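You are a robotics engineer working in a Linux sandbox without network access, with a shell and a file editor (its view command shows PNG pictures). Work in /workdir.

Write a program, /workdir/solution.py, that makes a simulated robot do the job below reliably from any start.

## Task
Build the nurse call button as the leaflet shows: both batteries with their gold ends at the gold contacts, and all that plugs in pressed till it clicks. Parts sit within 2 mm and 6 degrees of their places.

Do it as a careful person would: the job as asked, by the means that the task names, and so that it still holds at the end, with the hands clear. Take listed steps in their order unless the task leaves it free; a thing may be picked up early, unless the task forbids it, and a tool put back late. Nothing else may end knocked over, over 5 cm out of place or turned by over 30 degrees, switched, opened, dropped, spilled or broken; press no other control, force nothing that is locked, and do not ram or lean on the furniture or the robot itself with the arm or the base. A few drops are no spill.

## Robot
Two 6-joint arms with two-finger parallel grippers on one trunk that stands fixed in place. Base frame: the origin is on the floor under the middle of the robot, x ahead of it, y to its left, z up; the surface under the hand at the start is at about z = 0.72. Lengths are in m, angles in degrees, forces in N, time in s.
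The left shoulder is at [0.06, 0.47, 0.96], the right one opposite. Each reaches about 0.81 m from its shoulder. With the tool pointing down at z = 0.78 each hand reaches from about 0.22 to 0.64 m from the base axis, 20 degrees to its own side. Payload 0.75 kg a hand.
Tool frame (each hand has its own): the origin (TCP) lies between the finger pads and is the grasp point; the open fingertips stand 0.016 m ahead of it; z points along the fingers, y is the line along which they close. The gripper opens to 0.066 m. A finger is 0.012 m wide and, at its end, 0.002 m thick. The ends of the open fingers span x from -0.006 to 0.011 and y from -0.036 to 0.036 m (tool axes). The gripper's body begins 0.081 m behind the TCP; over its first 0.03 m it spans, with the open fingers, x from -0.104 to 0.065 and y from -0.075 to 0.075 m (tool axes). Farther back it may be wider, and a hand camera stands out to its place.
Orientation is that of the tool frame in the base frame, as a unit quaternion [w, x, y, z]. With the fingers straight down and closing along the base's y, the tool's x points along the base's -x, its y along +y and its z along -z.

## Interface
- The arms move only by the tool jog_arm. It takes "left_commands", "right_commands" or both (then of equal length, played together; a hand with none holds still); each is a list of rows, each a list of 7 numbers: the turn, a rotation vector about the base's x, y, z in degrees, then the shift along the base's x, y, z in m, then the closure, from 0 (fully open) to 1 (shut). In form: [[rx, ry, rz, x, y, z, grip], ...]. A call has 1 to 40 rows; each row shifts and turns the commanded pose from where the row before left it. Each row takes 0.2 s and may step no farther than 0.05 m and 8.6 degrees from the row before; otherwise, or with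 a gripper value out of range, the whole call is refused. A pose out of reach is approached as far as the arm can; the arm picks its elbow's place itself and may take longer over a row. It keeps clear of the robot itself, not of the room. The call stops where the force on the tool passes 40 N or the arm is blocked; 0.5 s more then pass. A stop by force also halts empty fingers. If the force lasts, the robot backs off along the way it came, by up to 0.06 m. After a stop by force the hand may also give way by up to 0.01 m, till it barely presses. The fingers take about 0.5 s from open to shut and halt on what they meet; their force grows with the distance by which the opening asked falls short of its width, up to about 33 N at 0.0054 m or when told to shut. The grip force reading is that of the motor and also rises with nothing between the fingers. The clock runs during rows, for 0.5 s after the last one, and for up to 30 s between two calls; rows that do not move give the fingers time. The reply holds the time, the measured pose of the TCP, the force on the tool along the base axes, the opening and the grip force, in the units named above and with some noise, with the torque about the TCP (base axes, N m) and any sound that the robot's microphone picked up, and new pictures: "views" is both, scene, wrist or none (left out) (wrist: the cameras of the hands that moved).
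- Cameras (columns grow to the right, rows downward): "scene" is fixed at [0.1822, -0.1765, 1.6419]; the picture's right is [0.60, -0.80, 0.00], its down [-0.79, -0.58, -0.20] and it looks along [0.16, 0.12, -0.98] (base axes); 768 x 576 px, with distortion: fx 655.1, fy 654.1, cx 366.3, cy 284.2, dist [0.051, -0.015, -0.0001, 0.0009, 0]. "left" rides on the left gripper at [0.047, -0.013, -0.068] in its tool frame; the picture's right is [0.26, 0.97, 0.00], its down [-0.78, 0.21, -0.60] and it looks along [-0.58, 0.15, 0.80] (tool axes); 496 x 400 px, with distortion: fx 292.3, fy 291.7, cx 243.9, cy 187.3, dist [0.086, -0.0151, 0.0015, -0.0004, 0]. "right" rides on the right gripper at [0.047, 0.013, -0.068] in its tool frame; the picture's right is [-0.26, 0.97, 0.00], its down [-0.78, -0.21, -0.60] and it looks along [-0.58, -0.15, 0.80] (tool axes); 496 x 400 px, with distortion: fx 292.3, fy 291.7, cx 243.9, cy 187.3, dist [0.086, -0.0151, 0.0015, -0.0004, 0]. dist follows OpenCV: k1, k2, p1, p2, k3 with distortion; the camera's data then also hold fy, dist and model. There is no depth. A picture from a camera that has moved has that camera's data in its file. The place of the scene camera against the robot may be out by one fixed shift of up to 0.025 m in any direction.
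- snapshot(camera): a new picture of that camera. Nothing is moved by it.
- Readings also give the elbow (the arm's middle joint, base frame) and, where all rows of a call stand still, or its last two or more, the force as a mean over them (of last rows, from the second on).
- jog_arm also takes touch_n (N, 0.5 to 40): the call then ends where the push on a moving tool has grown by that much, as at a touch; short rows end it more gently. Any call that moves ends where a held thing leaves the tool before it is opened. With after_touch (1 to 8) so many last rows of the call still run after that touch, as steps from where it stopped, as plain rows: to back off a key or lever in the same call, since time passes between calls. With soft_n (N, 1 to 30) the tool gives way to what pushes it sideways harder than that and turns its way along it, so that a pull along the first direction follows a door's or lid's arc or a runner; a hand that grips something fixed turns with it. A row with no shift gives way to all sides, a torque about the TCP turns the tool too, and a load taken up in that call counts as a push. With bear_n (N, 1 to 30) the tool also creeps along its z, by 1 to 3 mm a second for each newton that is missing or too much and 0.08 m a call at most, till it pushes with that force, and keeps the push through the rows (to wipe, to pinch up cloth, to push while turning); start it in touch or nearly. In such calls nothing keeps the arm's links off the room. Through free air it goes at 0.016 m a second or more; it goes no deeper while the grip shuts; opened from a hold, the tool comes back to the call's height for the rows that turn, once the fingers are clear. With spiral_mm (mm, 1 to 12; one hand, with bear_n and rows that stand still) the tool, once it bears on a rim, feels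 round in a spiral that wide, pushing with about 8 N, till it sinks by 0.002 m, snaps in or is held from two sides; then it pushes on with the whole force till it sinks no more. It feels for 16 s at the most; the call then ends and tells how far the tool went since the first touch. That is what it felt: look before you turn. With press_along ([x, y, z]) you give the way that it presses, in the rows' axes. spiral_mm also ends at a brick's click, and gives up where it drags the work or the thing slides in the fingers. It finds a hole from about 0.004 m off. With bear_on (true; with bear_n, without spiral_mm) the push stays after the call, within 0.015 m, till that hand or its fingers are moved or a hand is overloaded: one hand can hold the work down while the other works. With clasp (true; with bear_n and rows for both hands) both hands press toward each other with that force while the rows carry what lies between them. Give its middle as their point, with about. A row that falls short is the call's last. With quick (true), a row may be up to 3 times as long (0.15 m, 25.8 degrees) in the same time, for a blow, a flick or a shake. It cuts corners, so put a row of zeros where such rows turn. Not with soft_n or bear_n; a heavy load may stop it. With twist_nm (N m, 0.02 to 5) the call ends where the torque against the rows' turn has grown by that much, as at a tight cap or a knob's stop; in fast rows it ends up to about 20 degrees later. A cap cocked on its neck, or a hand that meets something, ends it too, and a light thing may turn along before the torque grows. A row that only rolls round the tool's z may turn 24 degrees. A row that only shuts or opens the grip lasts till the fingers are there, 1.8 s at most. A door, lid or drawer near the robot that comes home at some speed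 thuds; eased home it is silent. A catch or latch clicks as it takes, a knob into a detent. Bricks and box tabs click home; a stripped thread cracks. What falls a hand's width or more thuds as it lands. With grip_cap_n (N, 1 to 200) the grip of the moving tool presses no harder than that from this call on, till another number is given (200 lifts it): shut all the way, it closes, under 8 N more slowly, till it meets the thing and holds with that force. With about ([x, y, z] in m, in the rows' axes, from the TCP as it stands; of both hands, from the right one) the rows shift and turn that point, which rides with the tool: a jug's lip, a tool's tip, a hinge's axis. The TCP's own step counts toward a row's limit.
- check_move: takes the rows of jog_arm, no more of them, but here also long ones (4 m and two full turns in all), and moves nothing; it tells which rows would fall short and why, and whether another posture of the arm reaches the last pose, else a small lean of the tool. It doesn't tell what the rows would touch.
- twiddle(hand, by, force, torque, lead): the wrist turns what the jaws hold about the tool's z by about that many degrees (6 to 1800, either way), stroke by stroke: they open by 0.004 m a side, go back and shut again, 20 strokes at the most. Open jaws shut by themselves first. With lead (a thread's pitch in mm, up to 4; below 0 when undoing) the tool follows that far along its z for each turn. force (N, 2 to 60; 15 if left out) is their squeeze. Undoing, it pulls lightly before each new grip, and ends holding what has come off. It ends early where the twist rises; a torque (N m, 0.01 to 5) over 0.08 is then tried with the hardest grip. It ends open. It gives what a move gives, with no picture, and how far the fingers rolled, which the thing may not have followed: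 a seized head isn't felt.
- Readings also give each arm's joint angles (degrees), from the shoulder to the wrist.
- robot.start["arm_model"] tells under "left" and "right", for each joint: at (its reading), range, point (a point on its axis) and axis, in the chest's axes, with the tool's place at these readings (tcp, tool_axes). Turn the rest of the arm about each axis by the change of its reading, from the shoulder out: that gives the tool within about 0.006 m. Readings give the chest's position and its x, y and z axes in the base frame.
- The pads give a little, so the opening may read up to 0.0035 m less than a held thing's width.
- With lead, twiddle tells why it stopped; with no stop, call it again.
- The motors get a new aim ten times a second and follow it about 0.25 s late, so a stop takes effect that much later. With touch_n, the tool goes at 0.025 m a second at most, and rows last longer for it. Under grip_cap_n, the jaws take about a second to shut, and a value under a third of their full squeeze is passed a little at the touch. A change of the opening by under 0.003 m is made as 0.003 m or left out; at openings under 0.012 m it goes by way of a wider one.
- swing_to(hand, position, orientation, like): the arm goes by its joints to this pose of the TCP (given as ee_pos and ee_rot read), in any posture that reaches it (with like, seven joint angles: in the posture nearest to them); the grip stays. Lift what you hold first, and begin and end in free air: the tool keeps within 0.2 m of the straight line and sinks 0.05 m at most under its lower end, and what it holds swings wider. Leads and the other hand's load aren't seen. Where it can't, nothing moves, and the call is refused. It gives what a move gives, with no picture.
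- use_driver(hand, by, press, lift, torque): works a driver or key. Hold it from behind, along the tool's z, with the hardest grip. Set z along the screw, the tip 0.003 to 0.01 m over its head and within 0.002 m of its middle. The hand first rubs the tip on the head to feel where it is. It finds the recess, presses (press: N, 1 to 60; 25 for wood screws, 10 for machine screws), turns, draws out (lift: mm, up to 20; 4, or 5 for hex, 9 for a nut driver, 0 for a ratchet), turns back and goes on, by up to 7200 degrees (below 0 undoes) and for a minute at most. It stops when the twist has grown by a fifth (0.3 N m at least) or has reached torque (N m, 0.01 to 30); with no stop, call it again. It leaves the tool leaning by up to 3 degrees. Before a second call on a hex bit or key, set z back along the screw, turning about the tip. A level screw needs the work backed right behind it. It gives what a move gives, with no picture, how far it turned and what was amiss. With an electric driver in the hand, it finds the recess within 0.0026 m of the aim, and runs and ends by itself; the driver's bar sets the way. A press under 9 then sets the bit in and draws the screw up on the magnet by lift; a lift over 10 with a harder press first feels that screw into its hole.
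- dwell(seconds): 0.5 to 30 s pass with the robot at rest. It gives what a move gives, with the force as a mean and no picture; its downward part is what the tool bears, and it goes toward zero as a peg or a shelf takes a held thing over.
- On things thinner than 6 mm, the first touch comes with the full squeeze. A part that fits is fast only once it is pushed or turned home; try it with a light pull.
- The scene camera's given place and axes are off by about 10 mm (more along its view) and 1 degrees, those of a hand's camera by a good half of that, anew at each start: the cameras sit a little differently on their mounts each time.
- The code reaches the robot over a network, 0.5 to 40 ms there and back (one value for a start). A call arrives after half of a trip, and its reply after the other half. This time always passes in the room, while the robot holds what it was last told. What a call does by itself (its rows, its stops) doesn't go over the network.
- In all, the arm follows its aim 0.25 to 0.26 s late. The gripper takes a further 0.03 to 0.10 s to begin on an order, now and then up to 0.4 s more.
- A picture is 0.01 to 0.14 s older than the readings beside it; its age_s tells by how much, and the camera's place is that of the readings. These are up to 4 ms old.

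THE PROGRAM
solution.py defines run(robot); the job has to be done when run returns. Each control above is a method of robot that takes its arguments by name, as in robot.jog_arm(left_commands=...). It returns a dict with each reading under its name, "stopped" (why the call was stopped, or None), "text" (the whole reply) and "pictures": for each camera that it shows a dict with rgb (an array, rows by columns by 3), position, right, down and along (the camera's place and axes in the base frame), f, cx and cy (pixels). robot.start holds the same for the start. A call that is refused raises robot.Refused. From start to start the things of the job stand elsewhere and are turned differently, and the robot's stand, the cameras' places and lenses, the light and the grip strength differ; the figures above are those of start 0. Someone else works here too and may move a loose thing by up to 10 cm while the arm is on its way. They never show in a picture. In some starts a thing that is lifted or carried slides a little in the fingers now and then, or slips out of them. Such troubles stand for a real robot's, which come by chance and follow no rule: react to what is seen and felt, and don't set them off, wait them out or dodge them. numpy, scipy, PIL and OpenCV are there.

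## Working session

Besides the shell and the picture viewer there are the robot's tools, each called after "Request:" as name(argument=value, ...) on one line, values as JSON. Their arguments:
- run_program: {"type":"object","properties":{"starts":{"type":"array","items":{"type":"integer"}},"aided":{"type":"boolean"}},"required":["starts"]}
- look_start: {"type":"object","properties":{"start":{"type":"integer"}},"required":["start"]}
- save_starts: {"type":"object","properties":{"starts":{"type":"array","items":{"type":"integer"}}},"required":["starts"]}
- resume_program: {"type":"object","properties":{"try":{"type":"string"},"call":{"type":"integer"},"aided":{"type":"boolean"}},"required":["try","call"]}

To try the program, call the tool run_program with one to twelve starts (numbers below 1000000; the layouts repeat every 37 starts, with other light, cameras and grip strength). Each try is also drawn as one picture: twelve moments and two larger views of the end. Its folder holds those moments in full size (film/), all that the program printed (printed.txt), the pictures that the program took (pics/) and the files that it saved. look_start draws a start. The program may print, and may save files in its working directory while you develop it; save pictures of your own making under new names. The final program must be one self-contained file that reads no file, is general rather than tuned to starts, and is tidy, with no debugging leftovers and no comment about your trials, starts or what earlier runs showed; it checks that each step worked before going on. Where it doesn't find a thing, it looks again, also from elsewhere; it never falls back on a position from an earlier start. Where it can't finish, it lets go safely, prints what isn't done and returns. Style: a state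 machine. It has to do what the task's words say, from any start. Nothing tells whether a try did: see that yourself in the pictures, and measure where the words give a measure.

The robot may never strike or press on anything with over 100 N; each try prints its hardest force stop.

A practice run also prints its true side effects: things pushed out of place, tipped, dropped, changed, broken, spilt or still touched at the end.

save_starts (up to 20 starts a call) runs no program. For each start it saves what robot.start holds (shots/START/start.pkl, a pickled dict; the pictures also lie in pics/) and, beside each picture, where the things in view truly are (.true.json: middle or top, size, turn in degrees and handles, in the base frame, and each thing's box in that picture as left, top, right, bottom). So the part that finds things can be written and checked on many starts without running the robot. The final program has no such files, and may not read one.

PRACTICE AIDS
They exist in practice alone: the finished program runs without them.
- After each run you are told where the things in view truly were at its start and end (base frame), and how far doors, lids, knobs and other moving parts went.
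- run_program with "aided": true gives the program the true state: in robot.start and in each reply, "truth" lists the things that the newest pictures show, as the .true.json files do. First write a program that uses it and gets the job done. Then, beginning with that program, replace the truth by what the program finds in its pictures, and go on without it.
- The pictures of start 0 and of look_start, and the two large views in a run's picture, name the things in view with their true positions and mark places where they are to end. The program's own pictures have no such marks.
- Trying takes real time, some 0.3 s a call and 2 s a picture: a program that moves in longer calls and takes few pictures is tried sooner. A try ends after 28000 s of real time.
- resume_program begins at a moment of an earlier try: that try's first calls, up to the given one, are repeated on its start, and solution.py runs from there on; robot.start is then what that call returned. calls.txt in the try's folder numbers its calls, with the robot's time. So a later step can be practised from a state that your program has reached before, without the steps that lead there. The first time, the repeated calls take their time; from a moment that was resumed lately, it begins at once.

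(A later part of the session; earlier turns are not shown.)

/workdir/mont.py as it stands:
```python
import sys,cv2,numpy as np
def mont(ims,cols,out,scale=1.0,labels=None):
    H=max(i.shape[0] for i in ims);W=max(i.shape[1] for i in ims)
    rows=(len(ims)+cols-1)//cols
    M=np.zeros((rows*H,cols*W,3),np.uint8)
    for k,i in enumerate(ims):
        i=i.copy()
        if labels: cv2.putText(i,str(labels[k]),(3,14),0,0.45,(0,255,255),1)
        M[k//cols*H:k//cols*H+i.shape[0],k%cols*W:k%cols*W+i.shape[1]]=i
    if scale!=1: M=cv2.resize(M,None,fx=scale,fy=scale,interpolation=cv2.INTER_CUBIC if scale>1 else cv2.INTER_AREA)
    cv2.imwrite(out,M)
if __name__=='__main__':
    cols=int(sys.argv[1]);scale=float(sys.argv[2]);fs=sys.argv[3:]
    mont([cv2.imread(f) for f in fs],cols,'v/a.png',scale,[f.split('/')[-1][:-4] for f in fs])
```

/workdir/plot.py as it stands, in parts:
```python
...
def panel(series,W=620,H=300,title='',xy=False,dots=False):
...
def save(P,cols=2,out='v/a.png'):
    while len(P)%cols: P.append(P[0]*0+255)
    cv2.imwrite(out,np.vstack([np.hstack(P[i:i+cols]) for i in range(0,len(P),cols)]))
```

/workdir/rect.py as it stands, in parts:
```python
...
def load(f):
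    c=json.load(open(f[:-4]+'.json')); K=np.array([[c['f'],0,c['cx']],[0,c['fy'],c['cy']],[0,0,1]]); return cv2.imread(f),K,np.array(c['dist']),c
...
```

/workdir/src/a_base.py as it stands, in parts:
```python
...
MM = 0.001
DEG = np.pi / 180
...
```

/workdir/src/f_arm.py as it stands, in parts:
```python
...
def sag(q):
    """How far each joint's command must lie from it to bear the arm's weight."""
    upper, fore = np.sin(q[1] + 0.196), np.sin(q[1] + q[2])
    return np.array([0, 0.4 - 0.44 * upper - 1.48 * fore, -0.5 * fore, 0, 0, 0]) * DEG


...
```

```bash
cd /workdir && cat src/h_scene.py src/j_plan.py exp1.py; cut -c1-330 runs/009_start13/log.txt | head -30
```

```text
# ---------------------------------------------------------------- keeping track of the scene

LEAFLET = [Solid(BOX, "white", (0, 187, 122), (430, 8, 330), MUTE, rot_x(-36 * DEG))]


class Scene:
    """Where the things are. A loose thing's pose is kept in the base frame, a held one's in its hand's."""

    def __init__(self, rig):
        self.rig, self.belief = rig, rig.belief
        self.things = job_things()
        self.mat, self.back, *self.parts = self.things

    def pose(self, thing):
        value = self.belief.value[thing]
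        return thing.holder.tool() @ value if thing.holder else value

    def keys(self, thing):
        return [thing] + (thing.holder.keys[:2] if thing.holder else [])

    def seat(self, part):
        return self.pose(part.host) @ part.place

    def put(self, thing, T, noise, on=None):
        """Takes the thing to lie at T, as surely as `noise` says against the thing `on` which it rests."""
        on = on or self.mat
        local = inv(self.pose(on)) @ T
        self.let_go(thing)
        self.belief.define(thing, lambda: self.pose(on) @ local, [on], noise)
        thing.known = True

    def take(self, arm, part):
        self.belief.define(part, lambda: inv(arm.tool()) @ self.pose(part), arm.keys[:2] + [part], 0)
        part.holder, arm.held = arm, part

    def let_go(self, part):
        if part.holder:
            self.belief.define(part, lambda: self.pose(part), self.keys(part), 0)
            part.holder.held = part.holder = None

    def bodies(self, *without):
        return [(t.solids, self.pose(t)) for t in self.things if t.known and t not in without] + \
            ([(LEAFLET, self.pose(self.mat))] if self.mat.known else [])

    def view(self, arm, picture=None):
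        view = View(picture or self.rig.call("snapshot", camera=arm.side)["pictures"][arm.side])
        view.arm, view.camera = arm, arm.camera()
        view.fingers = (finger_solids(arm.gap), arm.tool())
        view.hide([view.fingers])
        return view

    def measure(self, view, solids, others, locate, keys, tries=1, least=0.5):
        """Fits solids to the picture, whose pose `locate` gives from the keys, and learns from it if they are there."""
        arm = view.arm
        camera = view.camera = arm.camera()
        frame, H = self.belief.linearise(lambda: camera @ inv(arm.camera()) @ locate(), {*arm.keys, *keys})
        doubt = H @ self.belief.cov @ H.T + spread(0.15, 0.15)
        prior = np.linalg.inv(doubt)
        points = apply(frame, np.array([solid.frame[:3, 3] for solid in solids[:1]]) + CUBE * solids[0].half)
        draws = np.random.default_rng(0).multivariate_normal(np.zeros(6), doubt, max(tries, 8))
        blur = np.median([norm(view.project(apply(nudge(frame, d) @ inv(frame), points)) - view.project(points))
                          for d in draws])
        reaches = [reach for reach in (24, 14, 8) if reach < 4 * blur + 1] + [5, 3, 2]
        best = Fit(frame)
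        for k in range(tries):
            result = fit(view, solids, others, frame, prior, reaches, start=nudge(frame, draws[k] * (k > 0)))
            best = max(result, best, key=lambda f: f.found * f.support)
            if best.support > 0.8:
                break
        step = gap(best.frame, frame)
        best.surprise = np.sqrt(step @ prior @ step)
        best.good = best.support >= least and best.found >= 10 and best.surprise < 6
        if best.good:
            self.belief.update(H, best.information, (prior + best.information) @ step, spread(0.15, 0.15))
            view.camera = arm.camera()
        return best

    def track(self, view, thing, tries=1, least=0.5):
        others = self.bodies(thing) + [(view.fingers[0], view.arm.tool())]
        return self.measure(view, thing.solids, others, lambda: self.pose(thing), self.keys(thing), tries, least)

    def calibrate(self, view):
        """Finds how the camera sits on its hand from the outlines of the open fingers."""
        hidden, view.hidden = view.hidden, np.zeros_like(view.hidden)
        arm = view.arm
        backdrop = [([box("table", 0, 0, (300, 310), 3000, 3000)], arm.camera())]
        result = self.measure(view, view.fingers[0], backdrop, arm.tool, [], tries=25, least=0.6)
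        view.hide([(view.fingers[0], arm.tool())])
        return result


# ---------------------------------------------------------------- choosing poses and ways

BODY_POINTS = skin(HAND_BODY, 14 * MM)
PARKING = np.array([0.2, 0.0, -0.01])


@functools.lru_cache(maxsize=64)
def hand_points(opening_mm):
    """Points on the hand, and the room that each needs beyond itself."""
    fingers = finger_solids(opening_mm * MM)
    points = np.vstack([skin(fingers[::2], 3 * MM), skin(fingers[1::2], 10 * MM), BODY_POINTS])
    return points, 0.4 * MM + 0.05 * norm((points - FINGERTIP) * (1, 0.5, 1))


def raised(T, height):
    return pose(T[:3, 3] + UP * height, T[:3, :3])


def strain(arm, tools):
    """What it costs the arm to hold these tool poses; infinite where it can't."""
    q = arm.solve(tools)
    room = np.minimum(q - JOINT_LOW, JOINT_HIGH - q) / DEG
    cost = (np.clip(1 - room / (10, 6, 10, 50, 15, 15), 0, 1) ** 2 * (1, 4, 2, 2, 1, 1)).sum(-1)
    lean = np.arccos(np.clip(-tools[..., 2, 2], -1, 1))
    slant = np.arccos(np.clip(-(tools[..., :3, :3] @ arm.belief.value[arm.mount][:3, 2])[..., 2], -1, 1))
    cost += (lean / (35 * DEG)) ** 2 + (np.maximum(slant - 40 * DEG, 0) / (15 * DEG)) ** 2 + (q[..., 5] / np.pi) ** 2 * 0.3
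    return np.where((room > 0).all(-1) & (lean < 60 * DEG), cost, np.inf)


def clearance(bodies, tool, opening, lifts=(0, 0.008, 0.02, 0.04)):
    """The room to spare for the hand at this pose and on its way down to it."""
    points, margin = hand_points(round(opening / MM))
    points = apply(tool, points)
    return (distances(bodies, np.vstack([points + UP * lift for lift in lifts])) - np.tile(margin, len(lifts))).min()


def cheapest(costs, extra, limit=np.inf, most=400):
    """The index with the least cost plus `extra(index)`, which is dear to reckon, and that sum."""
    best, least = None, limit
    for index in np.argsort(costs)[:most]:
        if costs[index] >= least:
            break
        total = costs[index] + extra(index)
        if total < least:
            best, least = index, total
    return best, least if best is not None else np.inf


def best_pose(arm, tools, opening, bodies, costs=0):
    """The best of these tool poses that the arm reaches and the hand has room at, and its cost."""
    def crowding(index):
        room = clearance(bodies, tools[index], opening)
        return np.inf if room < 0 else 3 * max(1 - room / (3 * MM), 0) ** 2

    index, cost = cheapest(strain(arm, tools) + costs, crowding, most=60)
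    return (None if index is None else tools[index]), cost


def gaping(grip, slack):
    return min(grip.width + 2 * slack, WIDEST)


class Carry:
    """A plan to take a part from one pose to another with one hand and one grip."""

    def __init__(self, arms, part, source, target, bodies, holds=None):
        options = [(arm, grip) for arm in arms for grip in holds or part.grips]
        tools = np.array([grip.tool for grip in holds or part.grips])[:, None]
        bounds = np.concatenate([sum(strain(arm, T @ part.alike @ tools).min(1) for T in (source, target)) for arm in arms])
        picks = {}

        def hindrance(index):
            arm, grip = options[index]
            _, cost = best_pose(arm, target @ part.alike @ grip.tool, gaping(grip, 2 * MM), bodies)
            if cost < np.inf:
                picks[index], more = best_pose(arm, source @ part.alike @ grip.tool, gaping(grip, 3.5 * MM), bodies)
                cost += more
            return cost - bounds[index]

        index, self.cost = cheapest(bounds + [grip.cost for _, grip in options], hindrance, most=120)
        self.target = target
        if index is not None:
            self.arm, self.grip = options[index]
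            self.hold = inv(source) @ picks[index]


def travel(scene, arm, goal):
    """Takes the tool to `goal`: up, across at a height that clears everything, and down."""
    here, floor = arm.tool(), scene.pose(scene.mat)[2, 3]
    points = hand_points(round(arm.opening / MM))[0][::3]
    if arm.held:
        points = np.vstack([points, apply(scene.belief.value[arm.held], arm.held.points)])
    bodies = scene.bodies(arm.held)
    lows = [apply(T, points)[:, 2].min() for T in (here, goal)]
    for height in max(floor + 0.042, min(lows)) + np.array([0, 0.015, 0.03, 0.06, 0.1, 0.15, 0.2]):
        ends = [raised(T, max(height - low, 0)) for T, low in zip((here, goal), lows)]
        a, b = (arm.solve(T) for T in ends)
        count = int(max(np.abs(b - a) / (np.array([3.5, 3.5, 3.5, 6, 6, 7]) * DEG))) + 1
        path = [a + (b - a) * k / count for k in range(count + 1)]
        swept = np.vstack([apply(arm_pose(arm.shoulder, q + arm.error()), points) for q in path])
        room = min(0.012, *(distances(bodies, apply(T, points)).min() - MM for T in ends))
        if swept[:, 2].min() > floor + 0.036 and distances(bodies, swept).min() > max(room, 4 * MM):
            break
    else:
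        raise Trouble("no free way for the arm")
    down = [arm.solve(nudge(ends[1], gap(goal, ends[1]) * k / 4)) for k in range(1, 5) if lows[1] < height]
    if not arm.anchored:
        arm.move(raised(ends[0], 0.01))
        arm.anchor(raised(ends[0], 0.02))
    arm.follow(arm.line(ends[0], 0.015) + path + path[-1:] + down)


def park(scene, arm):
    goal = pose(arm.shoulder + PARKING, DOWN)
    if norm(gap(goal, arm.tool())[:3]) > 0.03:
        travel(scene, arm, goal)
NAMES={'circuit board':'circuit board','round buzzer':'buzzer','signal lamp':'lamp','radio module':'radio','push switch':'switch','battery cell':'battery','call unit cover':'cover','lamp lens':'lens','round call key':'key'}
def observe(sc,arm,*wanted,tries=8):
    v=sc.view(arm); res={}
    for t in [sc.mat,sc.back,sc.parts[0]]:
        if t not in wanted and not t.holder: sc.track(v,t)
    return [sc.track(v,t,tries) for t in wanted]
def settle(arm,goal,tol,tag):
    e0=apply(goal,FINGERTIP)-apply(arm.tool(),FINGERTIP); c=STATE['calls']; arm.settle(goal,FINGERTIP,tol); log(' settle',tag,e0/MM,'->',(apply(goal,FINGERTIP)-apply(arm.tool(),FINGERTIP))/MM,gap(goal,arm.tool())[3:]/DEG,STATE['calls']-c)
def one(sc,part):
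    rig=sc.rig; B=sc.belief
    plan=Carry(rig.arms,part,sc.pose(part),sc.seat(part),sc.bodies(part))
    if plan.cost==np.inf: log('no plan',part.name); return
    arm=plan.arm; log('==',part.name,arm.side,'cost %.1f'%plan.cost,'tool z',plan.hold[:3,2],'w',plan.grip.width)
    for a in rig.arms:
        if a is not arm: park(sc,a)
    goal=lambda: sc.pose(part)@plan.hold
    top=apply(sc.pose(part),part.points)[:,2].max()-apply(goal(),FINGERTIP)[2]
    arm.opening=WIDEST; travel(sc,arm,raised(goal(),top+.04)); B.loosen(part,spread((2,2,0),(0,0,2)))
    if not observe(sc,arm,part,tries=12)[0].good: return
    arm.opening=gaping(plan.grip,5*MM); arm.move(raised(goal(),top+.007)); observe(sc,arm,part)
    settle(arm,raised(goal(),top+.004),.7*MM,'above'); arm.move(goal(),.004); settle(arm,goal(),.5*MM,'grasp')
    T0=arm.tool(); arm.grip(plan.grip.width-.007,.003); log(' closed',arm.gap,g6(arm.tool(),T0))
    sc.take(arm,part); H=B.value[part]; point=apply(plan.hold,FINGERTIP); H=nudge(H,np.r_[0,-apply(H,point)[1],0,0,0,0]); B.define(part,lambda:H0,[],0) if False else None
    B.value[part]=H; B.loosen(part,spread(.5,1.5)); observe(sc,arm,part)
    arm.move(raised(arm.tool(),.03),.006); B.loosen(part,spread(.3,1)); observe(sc,arm,part); log(' in hand',g6(B.value[part],inv(plan.hold)),arm.gap)
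    tools=sc.seat(part)@part.alike@inv(B.value[part]); best,_=best_pose(arm,tools,gaping(plan.grip,2*MM),sc.bodies(part))
    if best is None: best=tools[np.argmin(strain(arm,tools))]; log('no best')
    S=inv(sc.seat(part))@best@B.value[part]
    at=lambda h: raised(sc.seat(part)@S,h)@inv(B.value[part])
    high=.03 if part.name=='cover' else part.entry+.014
    travel(sc,arm,at(high+.015)); B.loosen(part,spread(.3,1)); observe(sc,arm,part.host,part)
    settle(arm,at(high),1*MM,'high'); arm.move(at(part.entry+.004),.005); observe(sc,arm,part.host,part); log(' in hand',g6(B.value[part],inv(plan.hold)),arm.gap)
    settle(arm,at(part.entry+.0015),.3*MM,'entry'); n=len(rig.heard); f0=arm.force
    def rep(tag): log('  ',tag,g6(sc.pose(part),sc.seat(part)@S),'F',arm.force-f0,arm.gap)
    for h in np.linspace(part.entry,0,4): arm.follow([arm.solve(at(h))],2); rep('h%.1f'%(h/MM))
    q=arm.solve(at(0))
    for F in (3,6,10,14,18,22,26,30):
        arm.send([arm.drive(q,load=-F*UP)]*3); rep('F%d'%F)
        if len(rig.heard)>n: break
    arm.send([arm.drive(arm.joints,0)]*2); rep('relaxed')
    arm.grip(gaping(plan.grip,2.5*MM),.003); sc.let_go(part); arm.move(raised(arm.tool(),.03),.005); arm.grip(WIDEST,.03)
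    sc.put(part,sc.seat(part),spread((1,1,3),2),part.host); observe(sc,arm,part.host,part); log(' result',g6(sc.pose(part),sc.seat(part)),[(t['centre'],t['yaw'],t['tilt']) for k,t in STATE['truth'].items() if NAMES.get(k)==part.name])
    if len(rig.heard)>n: return
    cand=np.array([sc.seat(part)@pose((0,0,part.points[:,2].max()))@S@g.tool for S in turns(24) for g in grips(0,0)])
    T,_=best_pose(arm,cand,0,sc.bodies(part,part.host),np.tile([g.cost for g in grips(0,0)],24)); up=max(gap(sc.pose(part),sc.seat(part))[2],0)
    arm.opening=0; travel(sc,arm,raised(T,up+.01)); settle(arm,raised(T,up+.003),.6*MM,'press'); f0=arm.force; arm.move(T,.002); q=arm.solve(T)
    for F in (3,6,10,14,18,22,26,30):
        arm.send([arm.drive(q,load=-F*UP)]*3); log('   tip F%d'%F,g6(arm.tool(),T),'F',arm.force-f0)
        if len(rig.heard)>n: break
    arm.send([arm.drive(arm.joints,0)]*2); arm.move(raised(arm.tool(),.03),.005); arm.grip(WIDEST,.03)
    sc.put(part,sc.seat(part),spread((1,1,3),2),part.host); observe(sc,arm,part.host,part); log(' result',g6(sc.pose(part),sc.seat(part)))
def run(robot):
    try:
        rig=Rig(robot); sc=Scene(rig); T=TRUTH[round(robot.start['left_ee_pos'][0],4)]; b=[t for t in T if 'back' in t['name']][0]
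        U=pose((*b['centre'][:2],.729),rot_z(b['yaw']*DEG)); rig.belief.define(sc.mat,lambda:U,[],spread(3,(.1,.1,1))); sc.mat.known=True; sc.put(sc.back,U,spread((.7,.7,.1),(.1,.1,.5)))
        for t in T:
            if t['name'] in NAMES:
                p=[p for p in sc.parts if p.name==NAMES[t['name']] and not p.known][0]; sc.put(p,pose(t['centre'],rot_z(t['yaw']*DEG))@pose(-p.centre),spread((1,1,.3),(.5,.5,1)))
        for arm in rig.arms:
            v=sc.view(arm,robot.start['pictures'][arm.side]); f=sc.calibrate(v); log('fingers',f.good,f.found,f.expected); sc.track(v,sc.mat,12)
            arm.anchor(pose(arm.shoulder+PARKING,DOWN))
        for arm in rig.arms:
            s=arm.outward
            for p,yaw in (((U[0,3]-.14,U[1,3]+s*.2,.95),0),((U[0,3]-.08,U[1,3]+s*.12,.87),-s*60),((U[0,3]-.10,U[1,3]+s*.06,.84),-s*20)):
                travel(sc,arm,pose(p,rot_z(yaw*DEG)@rot_y(-.15)@DOWN)); v=sc.view(arm); f=sc.calibrate(v); log('fingers',f.good,f.found,f.expected)
                for t in (sc.mat,sc.back,sc.parts[0]): sc.track(v,t,10)
            log(arm.side,arm.error()/DEG); park(sc,arm)
        for part in sc.parts:
            try: one(sc,part)
            except Trouble as e:
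                log('TROUBLE',e)
                for arm in rig.arms:
                    if arm.held: arm.grip(arm.gap+.006); sc.let_go(arm.held); arm.move(raised(arm.tool(),.04))
    except Exception: log(traceback.format_exc())
    finish()
 132 0 0 0.745 left hand would fall short: row 12, 13, 14, 15, 16, 17, 18, 19, 20, 21, 22, 23, 24, 25, 26, 27, 28 (row 12: the arm would meet the robot's body; short by 0.013 m and 0.0 degrees; no clear posture reaches the last pose from here)
 132 ['stopped', 'text', 'left hand would fall short', 'truth', 'pictures']
 132 0 0 0.85 left hand would fall short: row 17, 18, 19, 20, 21, 22, 23, 24, 25, 26, 27, 28 (row 17: the arm would meet the robot's body; short by 0.008 m and 0.0 degrees; no clear posture reaches the last pose from here)
 133 0 0.1 0.745 left hand would fall short: row 12, 13, 14, 15, 16, 17, 18, 19, 20, 21, 22, 23, 24, 25, 26, 27, 28 (row 12: the arm would meet the robot's body; short by 0.013 m and 0.0 degrees; no clear posture reaches the last pose from here)
 133 0 0.1 0.85 left hand would fall short: row 17, 18, 19, 20, 21, 22, 23, 24, 25, 26, 27, 28 (row 17: the arm would meet the robot's body; short by 0.008 m and 0.0 degrees; no clear posture reaches the last pose from here)
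 134 0 0.2 0.745 left hand would fall short: row 12, 13, 14, 15, 16, 17, 18, 19, 20, 21, 22, 23, 24, 25, 26, 27, 28 (row 12: the arm would meet the robot's body; short by 0.013 m and 0.0 degrees; no clear posture reaches the last pose from here)
 134 0 0.2 0.85 left hand would fall short: row 17, 18, 19, 20, 21, 22, 23, 24, 25, 26, 27, 28 (row 17: the arm would meet the robot's body; short by 0.008 m and 0.0 degrees; no clear posture reaches the last pose from here)
 136 0 0.3 0.745 left hand would fall short: row 12, 13, 14, 15, 16, 17, 18, 19, 20, 21, 22, 23, 24, 25, 26, 27, 28 (row 12: the arm would meet the robot's body; short by 0.013 m and 0.0 degrees; no clear posture reaches the last pose from here)
 136 0 0.3 0.85 left hand would fall short: row 17, 18, 19, 20, 21, 22, 23, 24, 25, 26, 27, 28 (row 17: the arm would meet the robot's body; short by 0.008 m and 0.0 degrees; no clear posture reaches the last pose from here)
 138 90 0 0.745 left hand would fall short: row 10, 11, 12, 13, 14, 15, 16, 17, 18, 19, 20, 21, 22, 23, 24, 25, 26, 27, 28 (row 10: the arm would meet the robot's body; short by 0.004 m and 0.0 degrees; no clear posture reaches the last pose from here)
 138 90 0 0.85 left hand would fall short: row 14, 15, 16, 17, 18, 19, 20, 21, 22, 23, 24, 25, 26, 27, 28 (row 14: the arm would meet the robot's body; short by 0.004 m and 0.0 degrees; no clear posture reaches the last pose from here)
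 139 90 0.1 0.745 left hand would fall short: row 10, 11, 12, 13, 14, 15, 16, 17, 18, 19, 20, 21, 22, 23, 24, 25, 26, 27, 28 (row 10: the arm would meet the robot's body; short by 0.004 m and 0.0 degrees; no clear posture reaches the last pose from here)
 139 90 0.1 0.85 left hand would fall short: row 14, 15, 16, 17, 18, 19, 20, 21, 22, 23, 24, 25, 26, 27, 28 (row 14: the arm would meet the robot's body; short by 0.004 m and 0.0 degrees; no clear posture reaches the last pose from here)
 140 90 0.2 0.745 left hand would fall short: row 10, 11, 12, 13, 14, 15, 16, 17, 18, 19, 20, 21, 22, 23, 24, 25, 26, 27, 28 (row 10: the arm would meet the robot's body; short by 0.004 m and 0.0 degrees; no clear posture reaches the last pose from here)
 140 90 0.2 0.85 left hand would fall short: row 14, 15, 16, 17, 18, 19, 20, 21, 22, 23, 24, 25, 26, 27, 28 (row 14: the arm would meet the robot's body; short by 0.004 m and 0.0 degrees; no clear posture reaches the last pose from here)
 142 90 0.3 0.745 left hand would fall short: row 10, 11, 12, 13, 14, 15, 16, 17, 18, 19, 20, 21, 22, 23, 24, 25, 26, 27, 28 (row 10: the arm would meet the robot's body; short by 0.004 m and 0.0 degrees; no clear posture reaches the last pose from here)
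 142 90 0.3 0.85 left hand would fall short: row 14, 15, 16, 17, 18, 19, 20, 21, 22, 23, 24, 25, 26, 27, 28 (row 14: the arm would meet the robot's body; short by 0.004 m and 0.0 degrees; no clear posture reaches the last pose from here)
 144 -90 0 0.745 left hand would fall short: row 10, 11, 12, 13, 14, 15, 16, 17, 18, 19, 20, 21, 22, 23, 24, 25, 26, 27, 28 (row 10: the arm would meet the robot's body; short by 0.004 m and 0.0 degrees; no clear posture reaches the last pose from here)
 144 -90 0 0.85 left hand would fall short: row 14, 15, 16, 17, 18, 19, 20, 21, 22, 23, 24, 25, 26, 27, 28 (row 14: the arm would meet the robot's body; short by 0.004 m and 0.0 degrees; no clear posture reaches the last pose from here)
 146 -90 0.1 0.745 left hand would fall short: row 10, 11, 12, 13, 14, 15, 16, 17, 18, 19, 20, 21, 22, 23, 24, 25, 26, 27, 28 (row 10: the arm would meet the robot's body; short by 0.004 m and 0.0 degrees; no clear posture reaches the last pose from here)
 146 -90 0.1 0.85 left hand would fall short: row 14, 15, 16, 17, 18, 19, 20, 21, 22, 23, 24, 25, 26, 27, 28 (row 14: the arm would meet the robot's body; short by 0.004 m and 0.0 degrees; no clear posture reaches the last pose from here)
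 147 -90 0.2 0.745 left hand would fall short: row 10, 11, 12, 13, 14, 15, 16, 17, 18, 19, 20, 21, 22, 23, 24, 25, 26, 27, 28 (row 10: the arm would meet the robot's body; short by 0.004 m and 0.0 degrees; no clear posture reaches the last pose from here)
 147 -90 0.2 0.85 left hand would fall short: row 14, 15, 16, 17, 18, 19, 20, 21, 22, 23, 24, 25, 26, 27, 28 (row 14: the arm would meet the robot's body; short by 0.004 m and 0.0 degrees; no clear posture reaches the last pose from here)
 148 -90 0.3 0.745 left hand would fall short: row 10, 11, 12, 13, 14, 15, 16, 17, 18, 19, 20, 21, 22, 23, 24, 25, 26, 27, 28 (row 10: the arm would meet the robot's body; short by 0.004 m and 0.0 degrees; no clear posture reaches the last pose from here)
 148 -90 0.3 0.85 left hand would fall short: row 14, 15, 16, 17, 18, 19, 20, 21, 22, 23, 24, 25, 26, 27, 28 (row 14: the arm would meet the robot's body; short by 0.004 m and 0.0 degrees; no clear posture reaches the last pose from here)
 148 calls 168 real 128 cpu 1
```

```bash
cd /workdir && grep -o "^ *[0-9]* -*[0-9]* [0-9.]* [0-9.]* \|(row [0-9]*: [^;]*; short by [0-9.]* m" runs/009_start31/log.txt | paste - - | head -4; cat plot.py; cat dev.py; cat > t3.py <<'E'
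from dev import *
import pickle
from plot import *
for s in (13,31):
    D=pickle.load(open(f'runs/009_start{s}/d.pkl','rb'))
    print(len(D))
E
python3 t3.py
```

```text
 126 0 0 0.745 	(row 12: the arm would meet the robot's body; short by 0.013 m
 126 0 0 0.85 	(row 17: the arm would meet the robot's body; short by 0.008 m
 128 0 0.1 0.745 	(row 12: the arm would meet the robot's body; short by 0.013 m
 128 0 0.1 0.85 	(row 17: the arm would meet the robot's body; short by 0.008 m
import numpy as np,cv2
COL=[(200,0,0),(0,0,220),(0,150,0),(0,140,220),(160,0,160),(0,0,0),(150,150,0)]
def panel(series,W=620,H=300,title='',xy=False,dots=False):
    im=np.full((H,W,3),255,np.uint8)
    S=[(np.asarray(s[0],float),np.asarray(s[1],float)) if xy else (np.arange(len(s))*1.,np.asarray(s,float)) for s in series]
    X=np.concatenate([s[0] for s in S]);Y=np.concatenate([s[1] for s in S])
    x0,x1,y0,y1=np.nanmin(X),np.nanmax(X)+1e-9,np.nanmin(Y),np.nanmax(Y)+1e-9
    fx=lambda x:45+(x-x0)/(x1-x0)*(W-55);fy=lambda y:H-18-(y-y0)/(y1-y0)*(H-38)
    for t in np.linspace(y0,y1,5): cv2.line(im,(45,int(fy(t))),(W,int(fy(t))),(225,)*3);cv2.putText(im,'%.3g'%t if abs(t)<10 else '%.1f'%t,(0,int(fy(t))+4),0,0.38,(0,0,0))
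    for t in np.linspace(x0,x1,5): cv2.putText(im,'%.3g'%t,(int(fx(t))-15,H-4),0,0.38,(0,0,0))
    for k,(x,y) in enumerate(S):
        ok=np.isfinite(y);p=np.c_[fx(x[ok]),fy(y[ok])].astype(np.int32)
        if not dots: cv2.polylines(im,[p],False,COL[k%7],1,cv2.LINE_AA)
        for q in p: cv2.circle(im,tuple(map(int,q)),2 if dots else 1,COL[k%7],-1)
    cv2.putText(im,title,(50,13),0,0.45,(0,0,0));return im
def save(P,cols=2,out='v/a.png'):
    while len(P)%cols: P.append(P[0]*0+255)
    cv2.imwrite(out,np.vstack([np.hstack(P[i:i+cols]) for i in range(0,len(P),cols)]))
import glob,json,pickle,sys,time,os
for f in sorted(glob.glob('/workdir/src/[a-y]_*.py')): exec(compile(open(f).read(),f,'exec'))
from mont import mont
import kin
np.set_printoptions(precision=2,suppress=True,linewidth=170)
def draw(view,targets,others,s=1,box_=None,allpts=False):
    im=view.rgb[...,::-1]; im=(255*(im/max(np.percentile(im,99.7),1)).clip(0,1)**.7).astype(np.uint8)
    x0,y0,x1,y1=box_ or (0,0,view.width,view.height)
    im=cv2.resize(im[y0:y1,x0:x1],None,fx=s,fy=s,interpolation=cv2.INTER_CUBIC)
    def put(p,c):
        for q in p:
            q=(q-(x0,y0)+.5)*s-.5; cv2.circle(im,(int(q[0]*16),int(q[1]*16)),12 if s>1.5 else 8,c,-1,cv2.LINE_AA,4)
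    if allpts:
        for solids,T in targets:
            for so in solids:
                p,_=outline(so,apply(inv(T),view.camera[:3,3]),allpts*MM); put(view.project(apply(T@so.frame,p*so.half)),(0,255,255))
        return im
    e=Edges(view,targets,others,3)
    if len(e.points):
        p=e.pixels; o,g=e.search(view,2); ok=(abs(o)<1.2)&(g>.15)
        put(p[ok],(0,255,0)); put(p[~ok],(0,0,255))
    return im

info=lambda a,b: np.linalg.inv(spread(a,b))
def around(view,T,w):
    u,v=np.clip(view.project(T[:3,3]).astype(int),w,(view.width-w,view.height-w)); return (u-w,v-w,u+w,v+w)
144
144
```

```bash
cd /workdir && rm -f v/a.png; cat > t3.py <<'E'
from dev import *
import pickle
from plot import *
P=[]
DD=[pickle.load(open(f'runs/009_start{s}/d.pkl','rb')) for s in (13,31)]
for j in range(6):
    S=[]
    for D in DD:
        for b in range(4):
            d=D[36*b:36*b+36]; qc=np.array([x[1] for x in d]); qm=np.array([x[2] for x in d])
            S.append(((qc[:,j]-qc[0,j])/DEG,(qm[:,j]+np.array([sag(q)[j] for q in qm])-qc[0,j])/DEG))
    P.append(panel(S,W=640,H=380,xy=True,title='joint %d meas+sag vs cmd'%j))
save(P,2)
E
python3 t3.py
```

```text
(no output)
```

View /workdir/v/a.png

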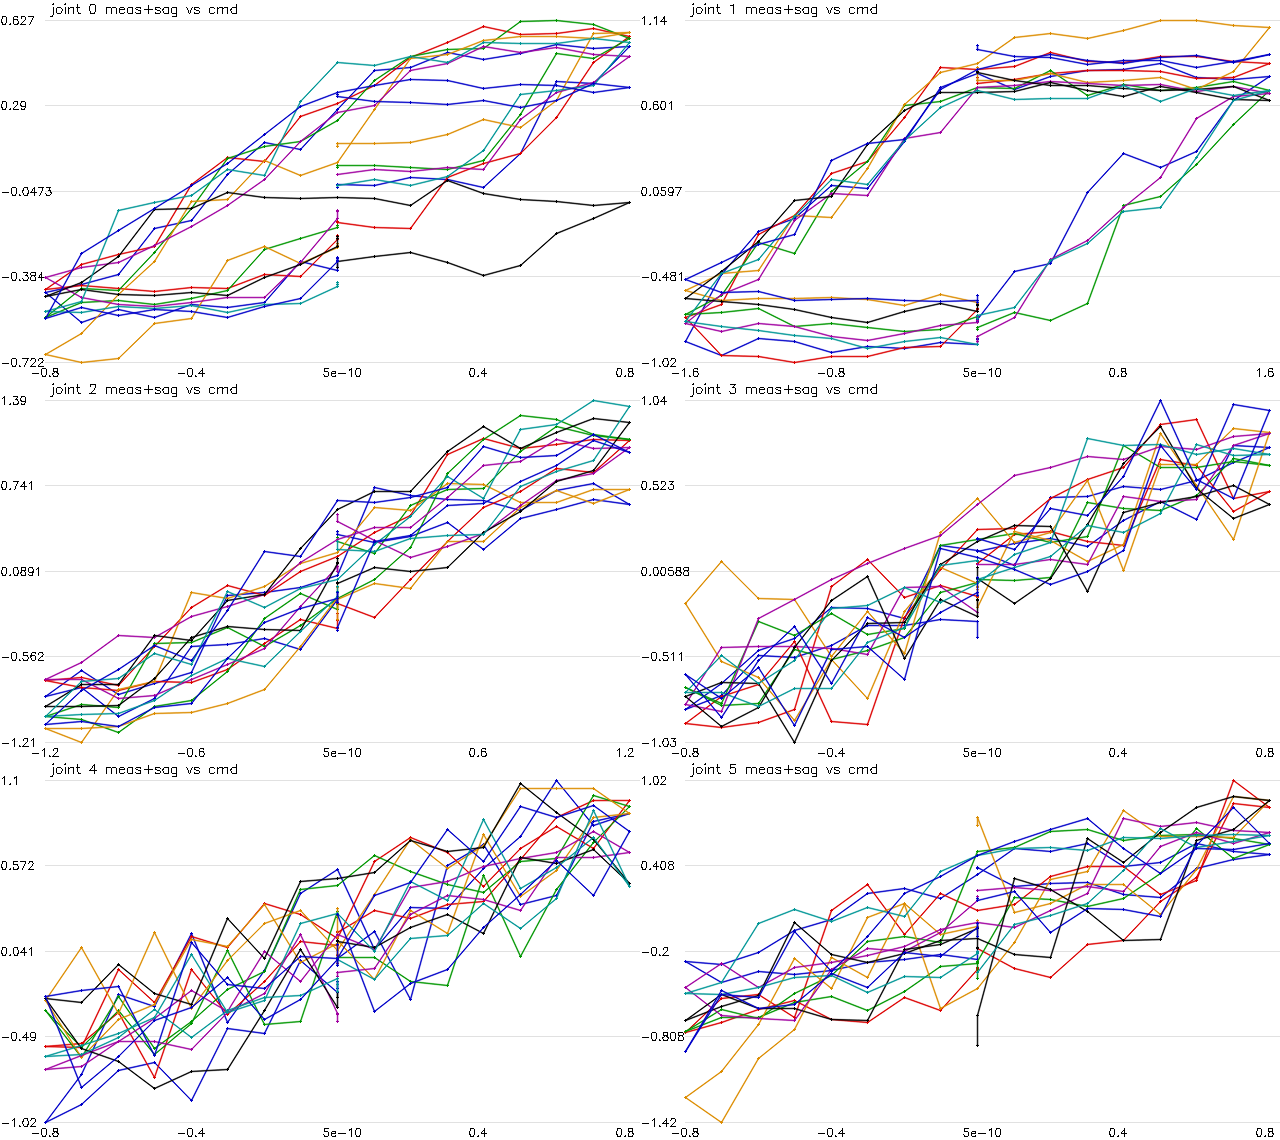

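```bash
cd /workdir && rm -f v/a.png; cat > t3.py <<'E'
from dev import *
import pickle
from plot import *
P=[]
DD=[pickle.load(open(f'runs/009_start{s}/d.pkl','rb')) for s in (13,31)]
for j in (3,4):
  for b in (0,1):
    S=[]
    for D in DD:
        for bb in (b,b+2):
            d=D[36*bb:36*bb+36]; qc=np.array([x[1] for x in d]); qm=np.array([x[2] for x in d])
            S.append((qm[:,j]-qc[:,j])/DEG)
    P.append(panel(S,W=640,H=260,title='joint %d pose %d meas-cmd (13L,13R,31L,31R)'%(j,b)))
for b in (0,1):
    S=[]
    for D in DD[:1]:
        for bb in (b,):
            d=D[36*bb:36*bb+36]; 
            e=np.array([x[4][:3,3]-x[5][:3,3] for x in d])/MM
            S+=list((e-e.mean(0)).T)
    P.append(panel(S,W=640,H=260,title='tcp meas-cmd xyz'))
save(P,2)
E
python3 t3.py; sed -n 5,12p runs/009_start13/calls.txt | cut -c1-400
```

```text
5 7.9 s jog_arm
6 8.7 s jog_arm
7 9.4 s jog_arm
8 10.2 s jog_arm
9 10.9 s jog_arm
10 11.7 s jog_arm
11 12.4 s jog_arm
12 13.2 s jog_arm
```

View /workdir/v/a.png

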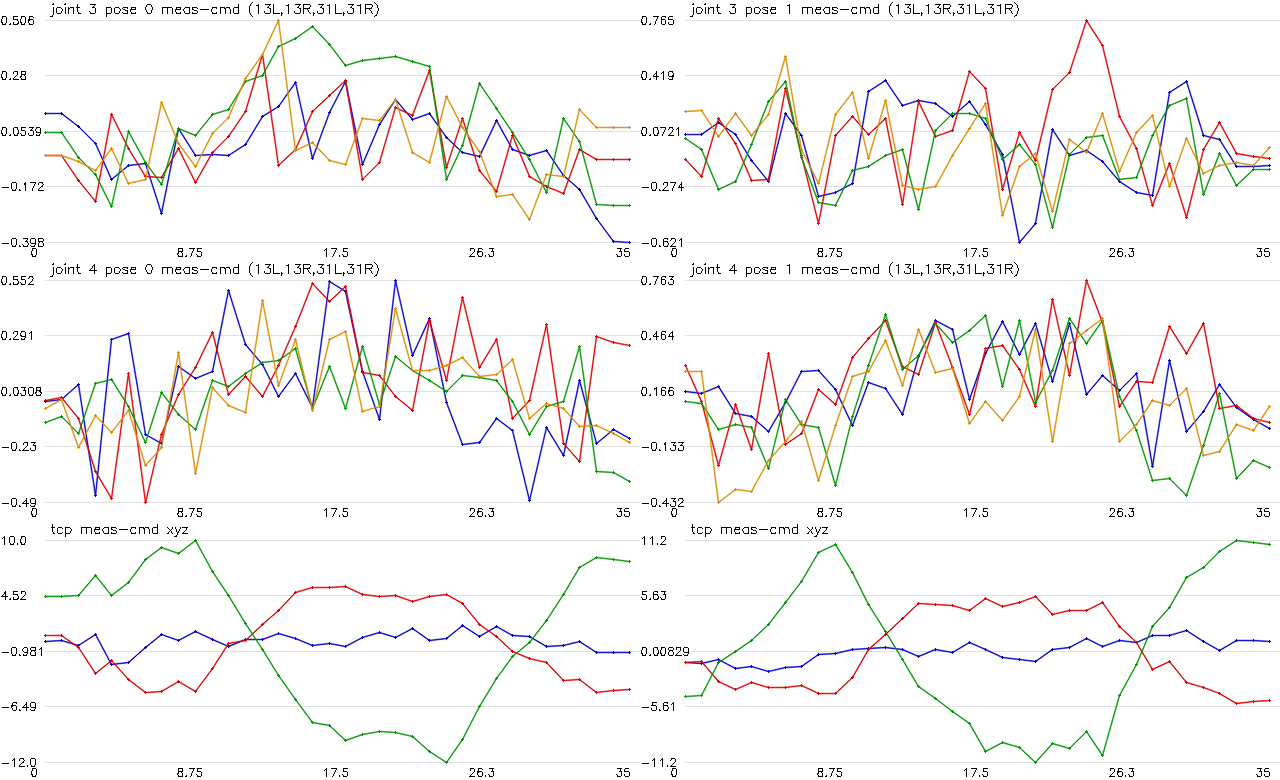

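```bash
cd /workdir && grep -v "^ *[0-9]* *v[0-9]* .* ok" runs/008_start31/log.txt | grep -v "F[36] \|F1[04] \|F2[26] \|settle high\|settle above\|in hand\|relaxed\| h[42]\.\| h[63]\.0" | cut -c1-150 | sed -n 9,110p
```

```text
  34 fingers True 146 152
  34 right [ 1.4  0.4 -0.3 -4.  -0.   5.4]
  39 == circuit board left cost 0.0 tool z [-0.  0. -1.] w 0.036000000000000004
  54  settle grasp [ 0.9 -0.6  0.8] -> [-0.1 -0.2  0.7] [-0.2 -0.   0. ] 2
  56  closed 0.0348 [0.1 1.2 0.3] [-0.1 -0.1 -0.2]
  72  settle entry [ 0.6 -1.2  1.1] -> [-0.7  1.1  0.4] [ 0.4  0.2 -0.1] 6
  73    h7.0 [0.4 0.1 6.2] [ 0.  -0.1  0.1] F [-10.9  17.    5.9] 0.0348
  76    h0.0 [ 0.4 -1.1 -0.3] [-0.3 -0.1  0.1] F [-3.4  4.3  8.2] 0.0348
  82    F18 [-0.  -0.5 -0.8] [-0.4  0.1  0.1] F [-5.1  7.9 22.9] 0.0348
  85    F30 [-0.2  0.1 -1.7] [-0.4  0.2  0.3] F [-6.2  9.9 32.4] 0.0348
  92  result [-0.2 -0.9 -0.4] [-0.3  0.2 -0.1] [([0.36, -0.006, 0.743], -90.0, 0)]
 101  settle press [-0.8 -0.1 -6.2] -> [-0.9  0.1 -0.5] [ 0.1  0.2 -0.3] 6
 108    tip F18 [-0.7  0.9 -6. ] [0.1 0.1 0.2] F [-7.7 12.7 17.9]
 111    tip F30 [-0.8  1.2 -6.2] [-0.   0.3  0.1] F [-2.5  4.9 28.7]
 116  result [ 0.1 -0.4 -0.1] [ 0.1  0.8 -0.1]
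 116 == buzzer left cost 0.0 tool z [ 0. -0. -1.] w 0.016
 120    v17 work board BAD 9/9 s1.1 [-0.3  0.4 -0.3] [ 0.1  0.1 -0. ]
 130  settle grasp [-1.6  1.4 -1.2] -> [ 0.9  0.4 -2. ] [-0.1  0.1  0.1] 6
 132  closed 0.0145 [ 0.5 -0.7 -0.4] [-0.   0.2 -0.2]
 144  settle entry [ 0.2 -0.1 -2.5] -> [ 0.4 -1.4  2.4] [-0.   0.1 -0.1] 6
 148    h0.0 [ 0.6 -0.6  2.9] [-0.2 -0.2  0.2] F [-12.   19.6  10.2] 0.0145
 154    F18 [ 0.6 -0.4 -2.7] [-0.2  0.   0.2] F [-3.9  7.9 19.8] 0.0145
 157    F30 [ 0.2 -0.4 -3.5] [-0.2  0.   0.2] F [-3.3  7.8 28.5] 0.0145
 164  result [ 0.2 -0.6 -3.1] [ 1.3  1.6 -0. ] [([0.36, 0.006, 0.747], 44.0, 0)]
 173  settle press [ 0.2 -0.8 -6.6] -> [ 0.3  1.6 -0.1] [ 0.3 -0.1 -0. ] 6
 180    tip F18 [-1.4  0.1 -0.7] [0.  0.1 0.1] F [-0.1 -1.  18.2]
 183    tip F30 [-1.3 -0.  -0.9] [-0.1  0.1  0.2] F [ 3.9 -7.  29.8]
 188  result [-0.4  0.2 -1. ] [ 0.7  0.1 -0. ]
 188 == lamp left cost 0.1 tool z [-0. -0. -1.] w 0.013000000000000001
 194    #150 None [] ["left hand out of reach, approached as far as the arm can: row 23 (row 23: the arm would meet the robot's body; short by 0.01 m 
 194    v24 lamp BAD 17/46 s5.8 [11.6  6.6 -0. ] [-0.   0.1 -0.1]
 194 == radio left cost 1.6 tool z [-0.  -0.1 -1. ] w 0.012
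 211  settle grasp [-17.3  17.4  -8.8] -> [-10.6  10.3  -3.5] [ 1.2  1.3 -0.1] 6
 214  closed 0.011 [-1.7 -0.6 -0.2] [-0.1  0.1 -0.1]
 221    #173 None [] ['left hand out of reach, approached as far as the arm can: row 25 (row 25: joint 2 at its end (1 is at the shoulder); short by 0
 228    #181 None [] ['left hand out of reach, approached as far as the arm can: row 1 (row 1: joint 2 at its end (1 is at the shoulder); short by 0.0
 234  settle entry [-19.3  33.3 -46. ] -> [-17.   32.5 -35.7] [ 6.3  3.1 -1.6] 6
 238    h0.0 [ 18.1 -35.5  42.4] [-6.8 -3.3  1.5] F [-2.7  5.4  2.3] 0.011
 244    F18 [  5.3 -26.8  20.3] [-5.  -0.5  1.7] F [-4.1 10.   4.4] 0.011
 247    F30 [ -1.9 -22.2   4.5] [-4.   1.   2.2] F [-5.8 13.2  5.5] 0.011
 248    #201 None [] ['left hand out of reach, approached as far as the arm can: row 2 (row 2: joint 2 at its end (1 is at the shoulder); short by 0.0
 252    #203 None [] ['left hand out of reach, approached as far as the arm can: row 1 (row 1: joint 2 at its end (1 is at the shoulder); short by 0.0
 253  result [1.3 0.  1.6] [7.5 6.7 0.6] [([0.357, -0.084, 0.743], -81.0, 164)]
 264  settle press [ 0.8 -2.6  4.9] -> [-1.3  0.5 10.8] [ 5.3  2.5 -0. ] 6
 272    tip F18 [ 1.5  0.1 -6.6] [-5.1 -2.7  0.3] F [ 0.9  1.2 20.4]
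 274    #220 stopped in row 3 (left hand): the force on the tool passed its limit at 40 N (the readings are from after the stop); the commanded pose i
 274 TROUBLE the left arm was stopped: stopped in row 3 (left hand): the force on the tool passed its limit at 40 N (the readings are from after the s
 274 == switch left cost 0.1 tool z [-0.  0. -1.] w 0.014
 291  settle grasp [ 0.9 -1.6  1.5] -> [ 0.1 -0.3  0.8] [ 0.2 -0.3  0.2] 3
 293  closed 0.0133 [-0.4  0.9 -0.2] [ 0.1  0.1 -0.1]
 295    v35 work board BAD 9/9 s0.7 [ 0.3 -0.3  0.2] [-0.1 -0.   0.1]
 312  settle entry [ 0.9 -0.4 -2.1] -> [-0.4 -0.1  0.3] [0.  0.  0.1] 6
 316    h0.0 [ 0.8 -0.5  5.1] [-0.  -0.1 -0.2] F [-4.8 11.5  9.1] 0.0133
 322    F18 [ 0.5 -0.4 -0.9] [ 0.1 -0.1 -0. ] F [ 0.5  1.6 21.2] 0.0133
 325    F30 [ 0.6  0.  -0.9] [ 0.1 -0.1 -0. ] F [-2.6  6.7 30.2] 0.0133
 332  result [-0.1 -0.1 -0.5] [1.1 0.3 0.6] [([0.361, -0.024, 0.748], -180.0, 0)]
 343  settle press [-0.1 -0.3 -7.1] -> [-1.   0.8 -0.2] [ 0.2  0.3 -0.3] 6
 350    tip F18 [ 0.5 -0.9 -0.4] [-0.4 -0.1  0.3] F [-5.4  7.6 20.4]
 354    tip F30 [ 0.5 -0.6 -0.7] [-0.3 -0.1  0.2] F [-5.4  7.3 31.2]
 358  result [-0.3  1.3  3.6] [ 1.8  1.3 -0.1]
 358 == battery right cost 0.2 tool z [ 0.  0. -1.] w 0.014
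 374    #295 None [] ["right hand out of reach, approached as far as the arm can: row 39 (row 39: the arm would meet the robot's body; short by 0.003 
 376    #298 None [] ["right hand out of reach, approached as far as the arm can: row 1 (row 1: the arm would meet the robot's body; short by 0.011 m 
 378    #301 None [] ["right hand out of reach, approached as far as the arm can: row 1 (row 1: the arm would meet the robot's body; short by 0.004 m 
 379    #302 None [] ["right hand out of reach, approached as far as the arm can: row 1 (row 1: the arm would meet the robot's body; short by 0.004 m 
 379    #303 None [] ["right hand out of reach, approached as far as the arm can: row 1 (row 1: the arm would meet the robot's body; short by 0.003 m 
 380    #304 None [] ["right hand out of reach, approached as far as the arm can: row 1 (row 1: the arm would meet the robot's body; short by 0.004 m 
 381    #305 None [] ["right hand out of reach, approached as far as the arm can: row 1 (row 1: the arm would meet the robot's body; short by 0.003 m 
 384    #306 None [] ["right hand out of reach, approached as far as the arm can: row 13 (row 13: the arm would meet the robot's body; short by 0.003 
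 385    #307 None [] ["right hand out of reach, approached as far as the arm can: row 1 (row 1: the arm would meet the robot's body; short by 0.006 m 
 385    #308 None [] ["right hand out of reach, approached as far as the arm can: row 1 (row 1: the arm would meet the robot's body; short by 0.003 m 
 389  settle grasp [-14.8   7.  -46.8] -> [-14.4   7.7 -46.4] [-0.2 -0.   6.5] 6
 392  closed 0.0064 [-1.  -1.  -0.8] [-0.2  0.1 -0.1]
 392    v42 work board BAD 8/9 s0.0 [-0.  0. -0.] [-0.  0.  0.]
 394    v43 work board BAD 7/11 s0.3 [-0.1 -0.2 -0.1] [-0.  0. -0.]
 394    v43 battery BAD 0/68 s0.0 [-0.  0. -0.] [-0. -0.  0.]
 398    v44 battery BAD 0/68 s0.0 [-0.  0. -0.] [ 0. -0. -0.]
 407    v45 battery BAD 0/68 s0.1 [-0.  0. -0.] [ 0. -0. -0.]
 413  settle entry [-15.4 -12.  -30.9] -> [-12.3  -6.8 -25.9] [0.6 1.3 8.3] 6
 414    h9.0 [15.   4.9 36.1] [-0.6 -1.3 -8.3] F [ 0.2 -0.1  0.1] 0.0064
 418    h0.0 [14.7  5.7 31.4] [-0.3 -1.4 -7.9] F [-1.5 -1.8  1.7] 0.0064
 423    F18 [  6.2 -10.4  11.1] [-3.  -0.5 -7.2] F [-2.4 -3.   1.2] 0.0064
 426    F30 [ -0.7 -21.1  -1.7] [-4.9  0.4 -6.8] F [-1.4 -2.2  1.1] 0.0064
 433    v46 battery BAD 22/67 s2.9 [-2.7  1.   1.6] [ 0.3 -0.   0.3]
 433  result [ 0. -0.  0.] [-0. -0. -0.] [([0.348, -0.237, 0.736], -31.0, 9)]
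 442  settle press [-11.6  -3.5 -36.9] -> [ -1.3   2.5 -13.7] [ 2.6 -0.8  8.4] 6
 450    tip F18 [ -6.6 -15.8  -1. ] [-5.2  2.1 -7.4] F [-3.6 -4.4  1.7]
 454    tip F30 [-11.9 -24.9 -12.2] [-6.7  2.7 -7.2] F [-1.8 -2.8  2.1]
 459    v47 battery BAD 28/61 s6.0 [-2.2  5.  -8.2] [-1.5 -0.  -0.5]
 459  result [ 0. -0.  0.] [ 0.  0. -0.]
 459 == battery right cost 0.1 tool z [ 0.  0. -1.] w 0.014
 481  settle grasp [ -5.1  -9.4 -29.1] -> [ -4.8 -13.3 -20.1] [-3.4  1.5  1.8] 6
 484  closed 0.007 [ 0.6  0.3 -1.1] [-0.  -0.   0.5]
 484    v50 battery BAD 2/93 s0.3 [-0.1  0.1  0.1] [ 0.1  0.1 -0.1]
 486    v51 battery BAD 0/94 s0.0 [-0.  0. -0.] [ 0.  0. -0.]
 490    v52 battery BAD 17/95 s5.7 [-2.6  4.  -0.1] [1.8 0.2 2.9]
 497    v53 battery BAD 17/96 s1.7 [-0.9 -0.8  0.3] [ 0.4  0.1 -0.8]
 503  settle entry [-3.9 -4.5 -6.4] -> [-1.2 -0.8  0.2] [-0.3  0.3  2.2] 6
 504    h9.0 [ 0.3  0.8 10.2] [ 0.3 -0.1 -2.2] F [-2.  -4.2  2.2] 0.007
 508    h0.0 [0.1 0.1 0.4] [ 0.2  0.  -2. ] F [ -6.2 -10.6   4.2] 0.007
 513    F18 [ -7.5 -12.6 -14.9] [-1.9  1.1 -2. ] F [-2.  -4.8  4.6] 0.007
 517    F30 [-11.6 -20.8 -23.4] [-3.1  1.8 -2. ] F [-0.9 -3.3  5.8] 0.0072
```

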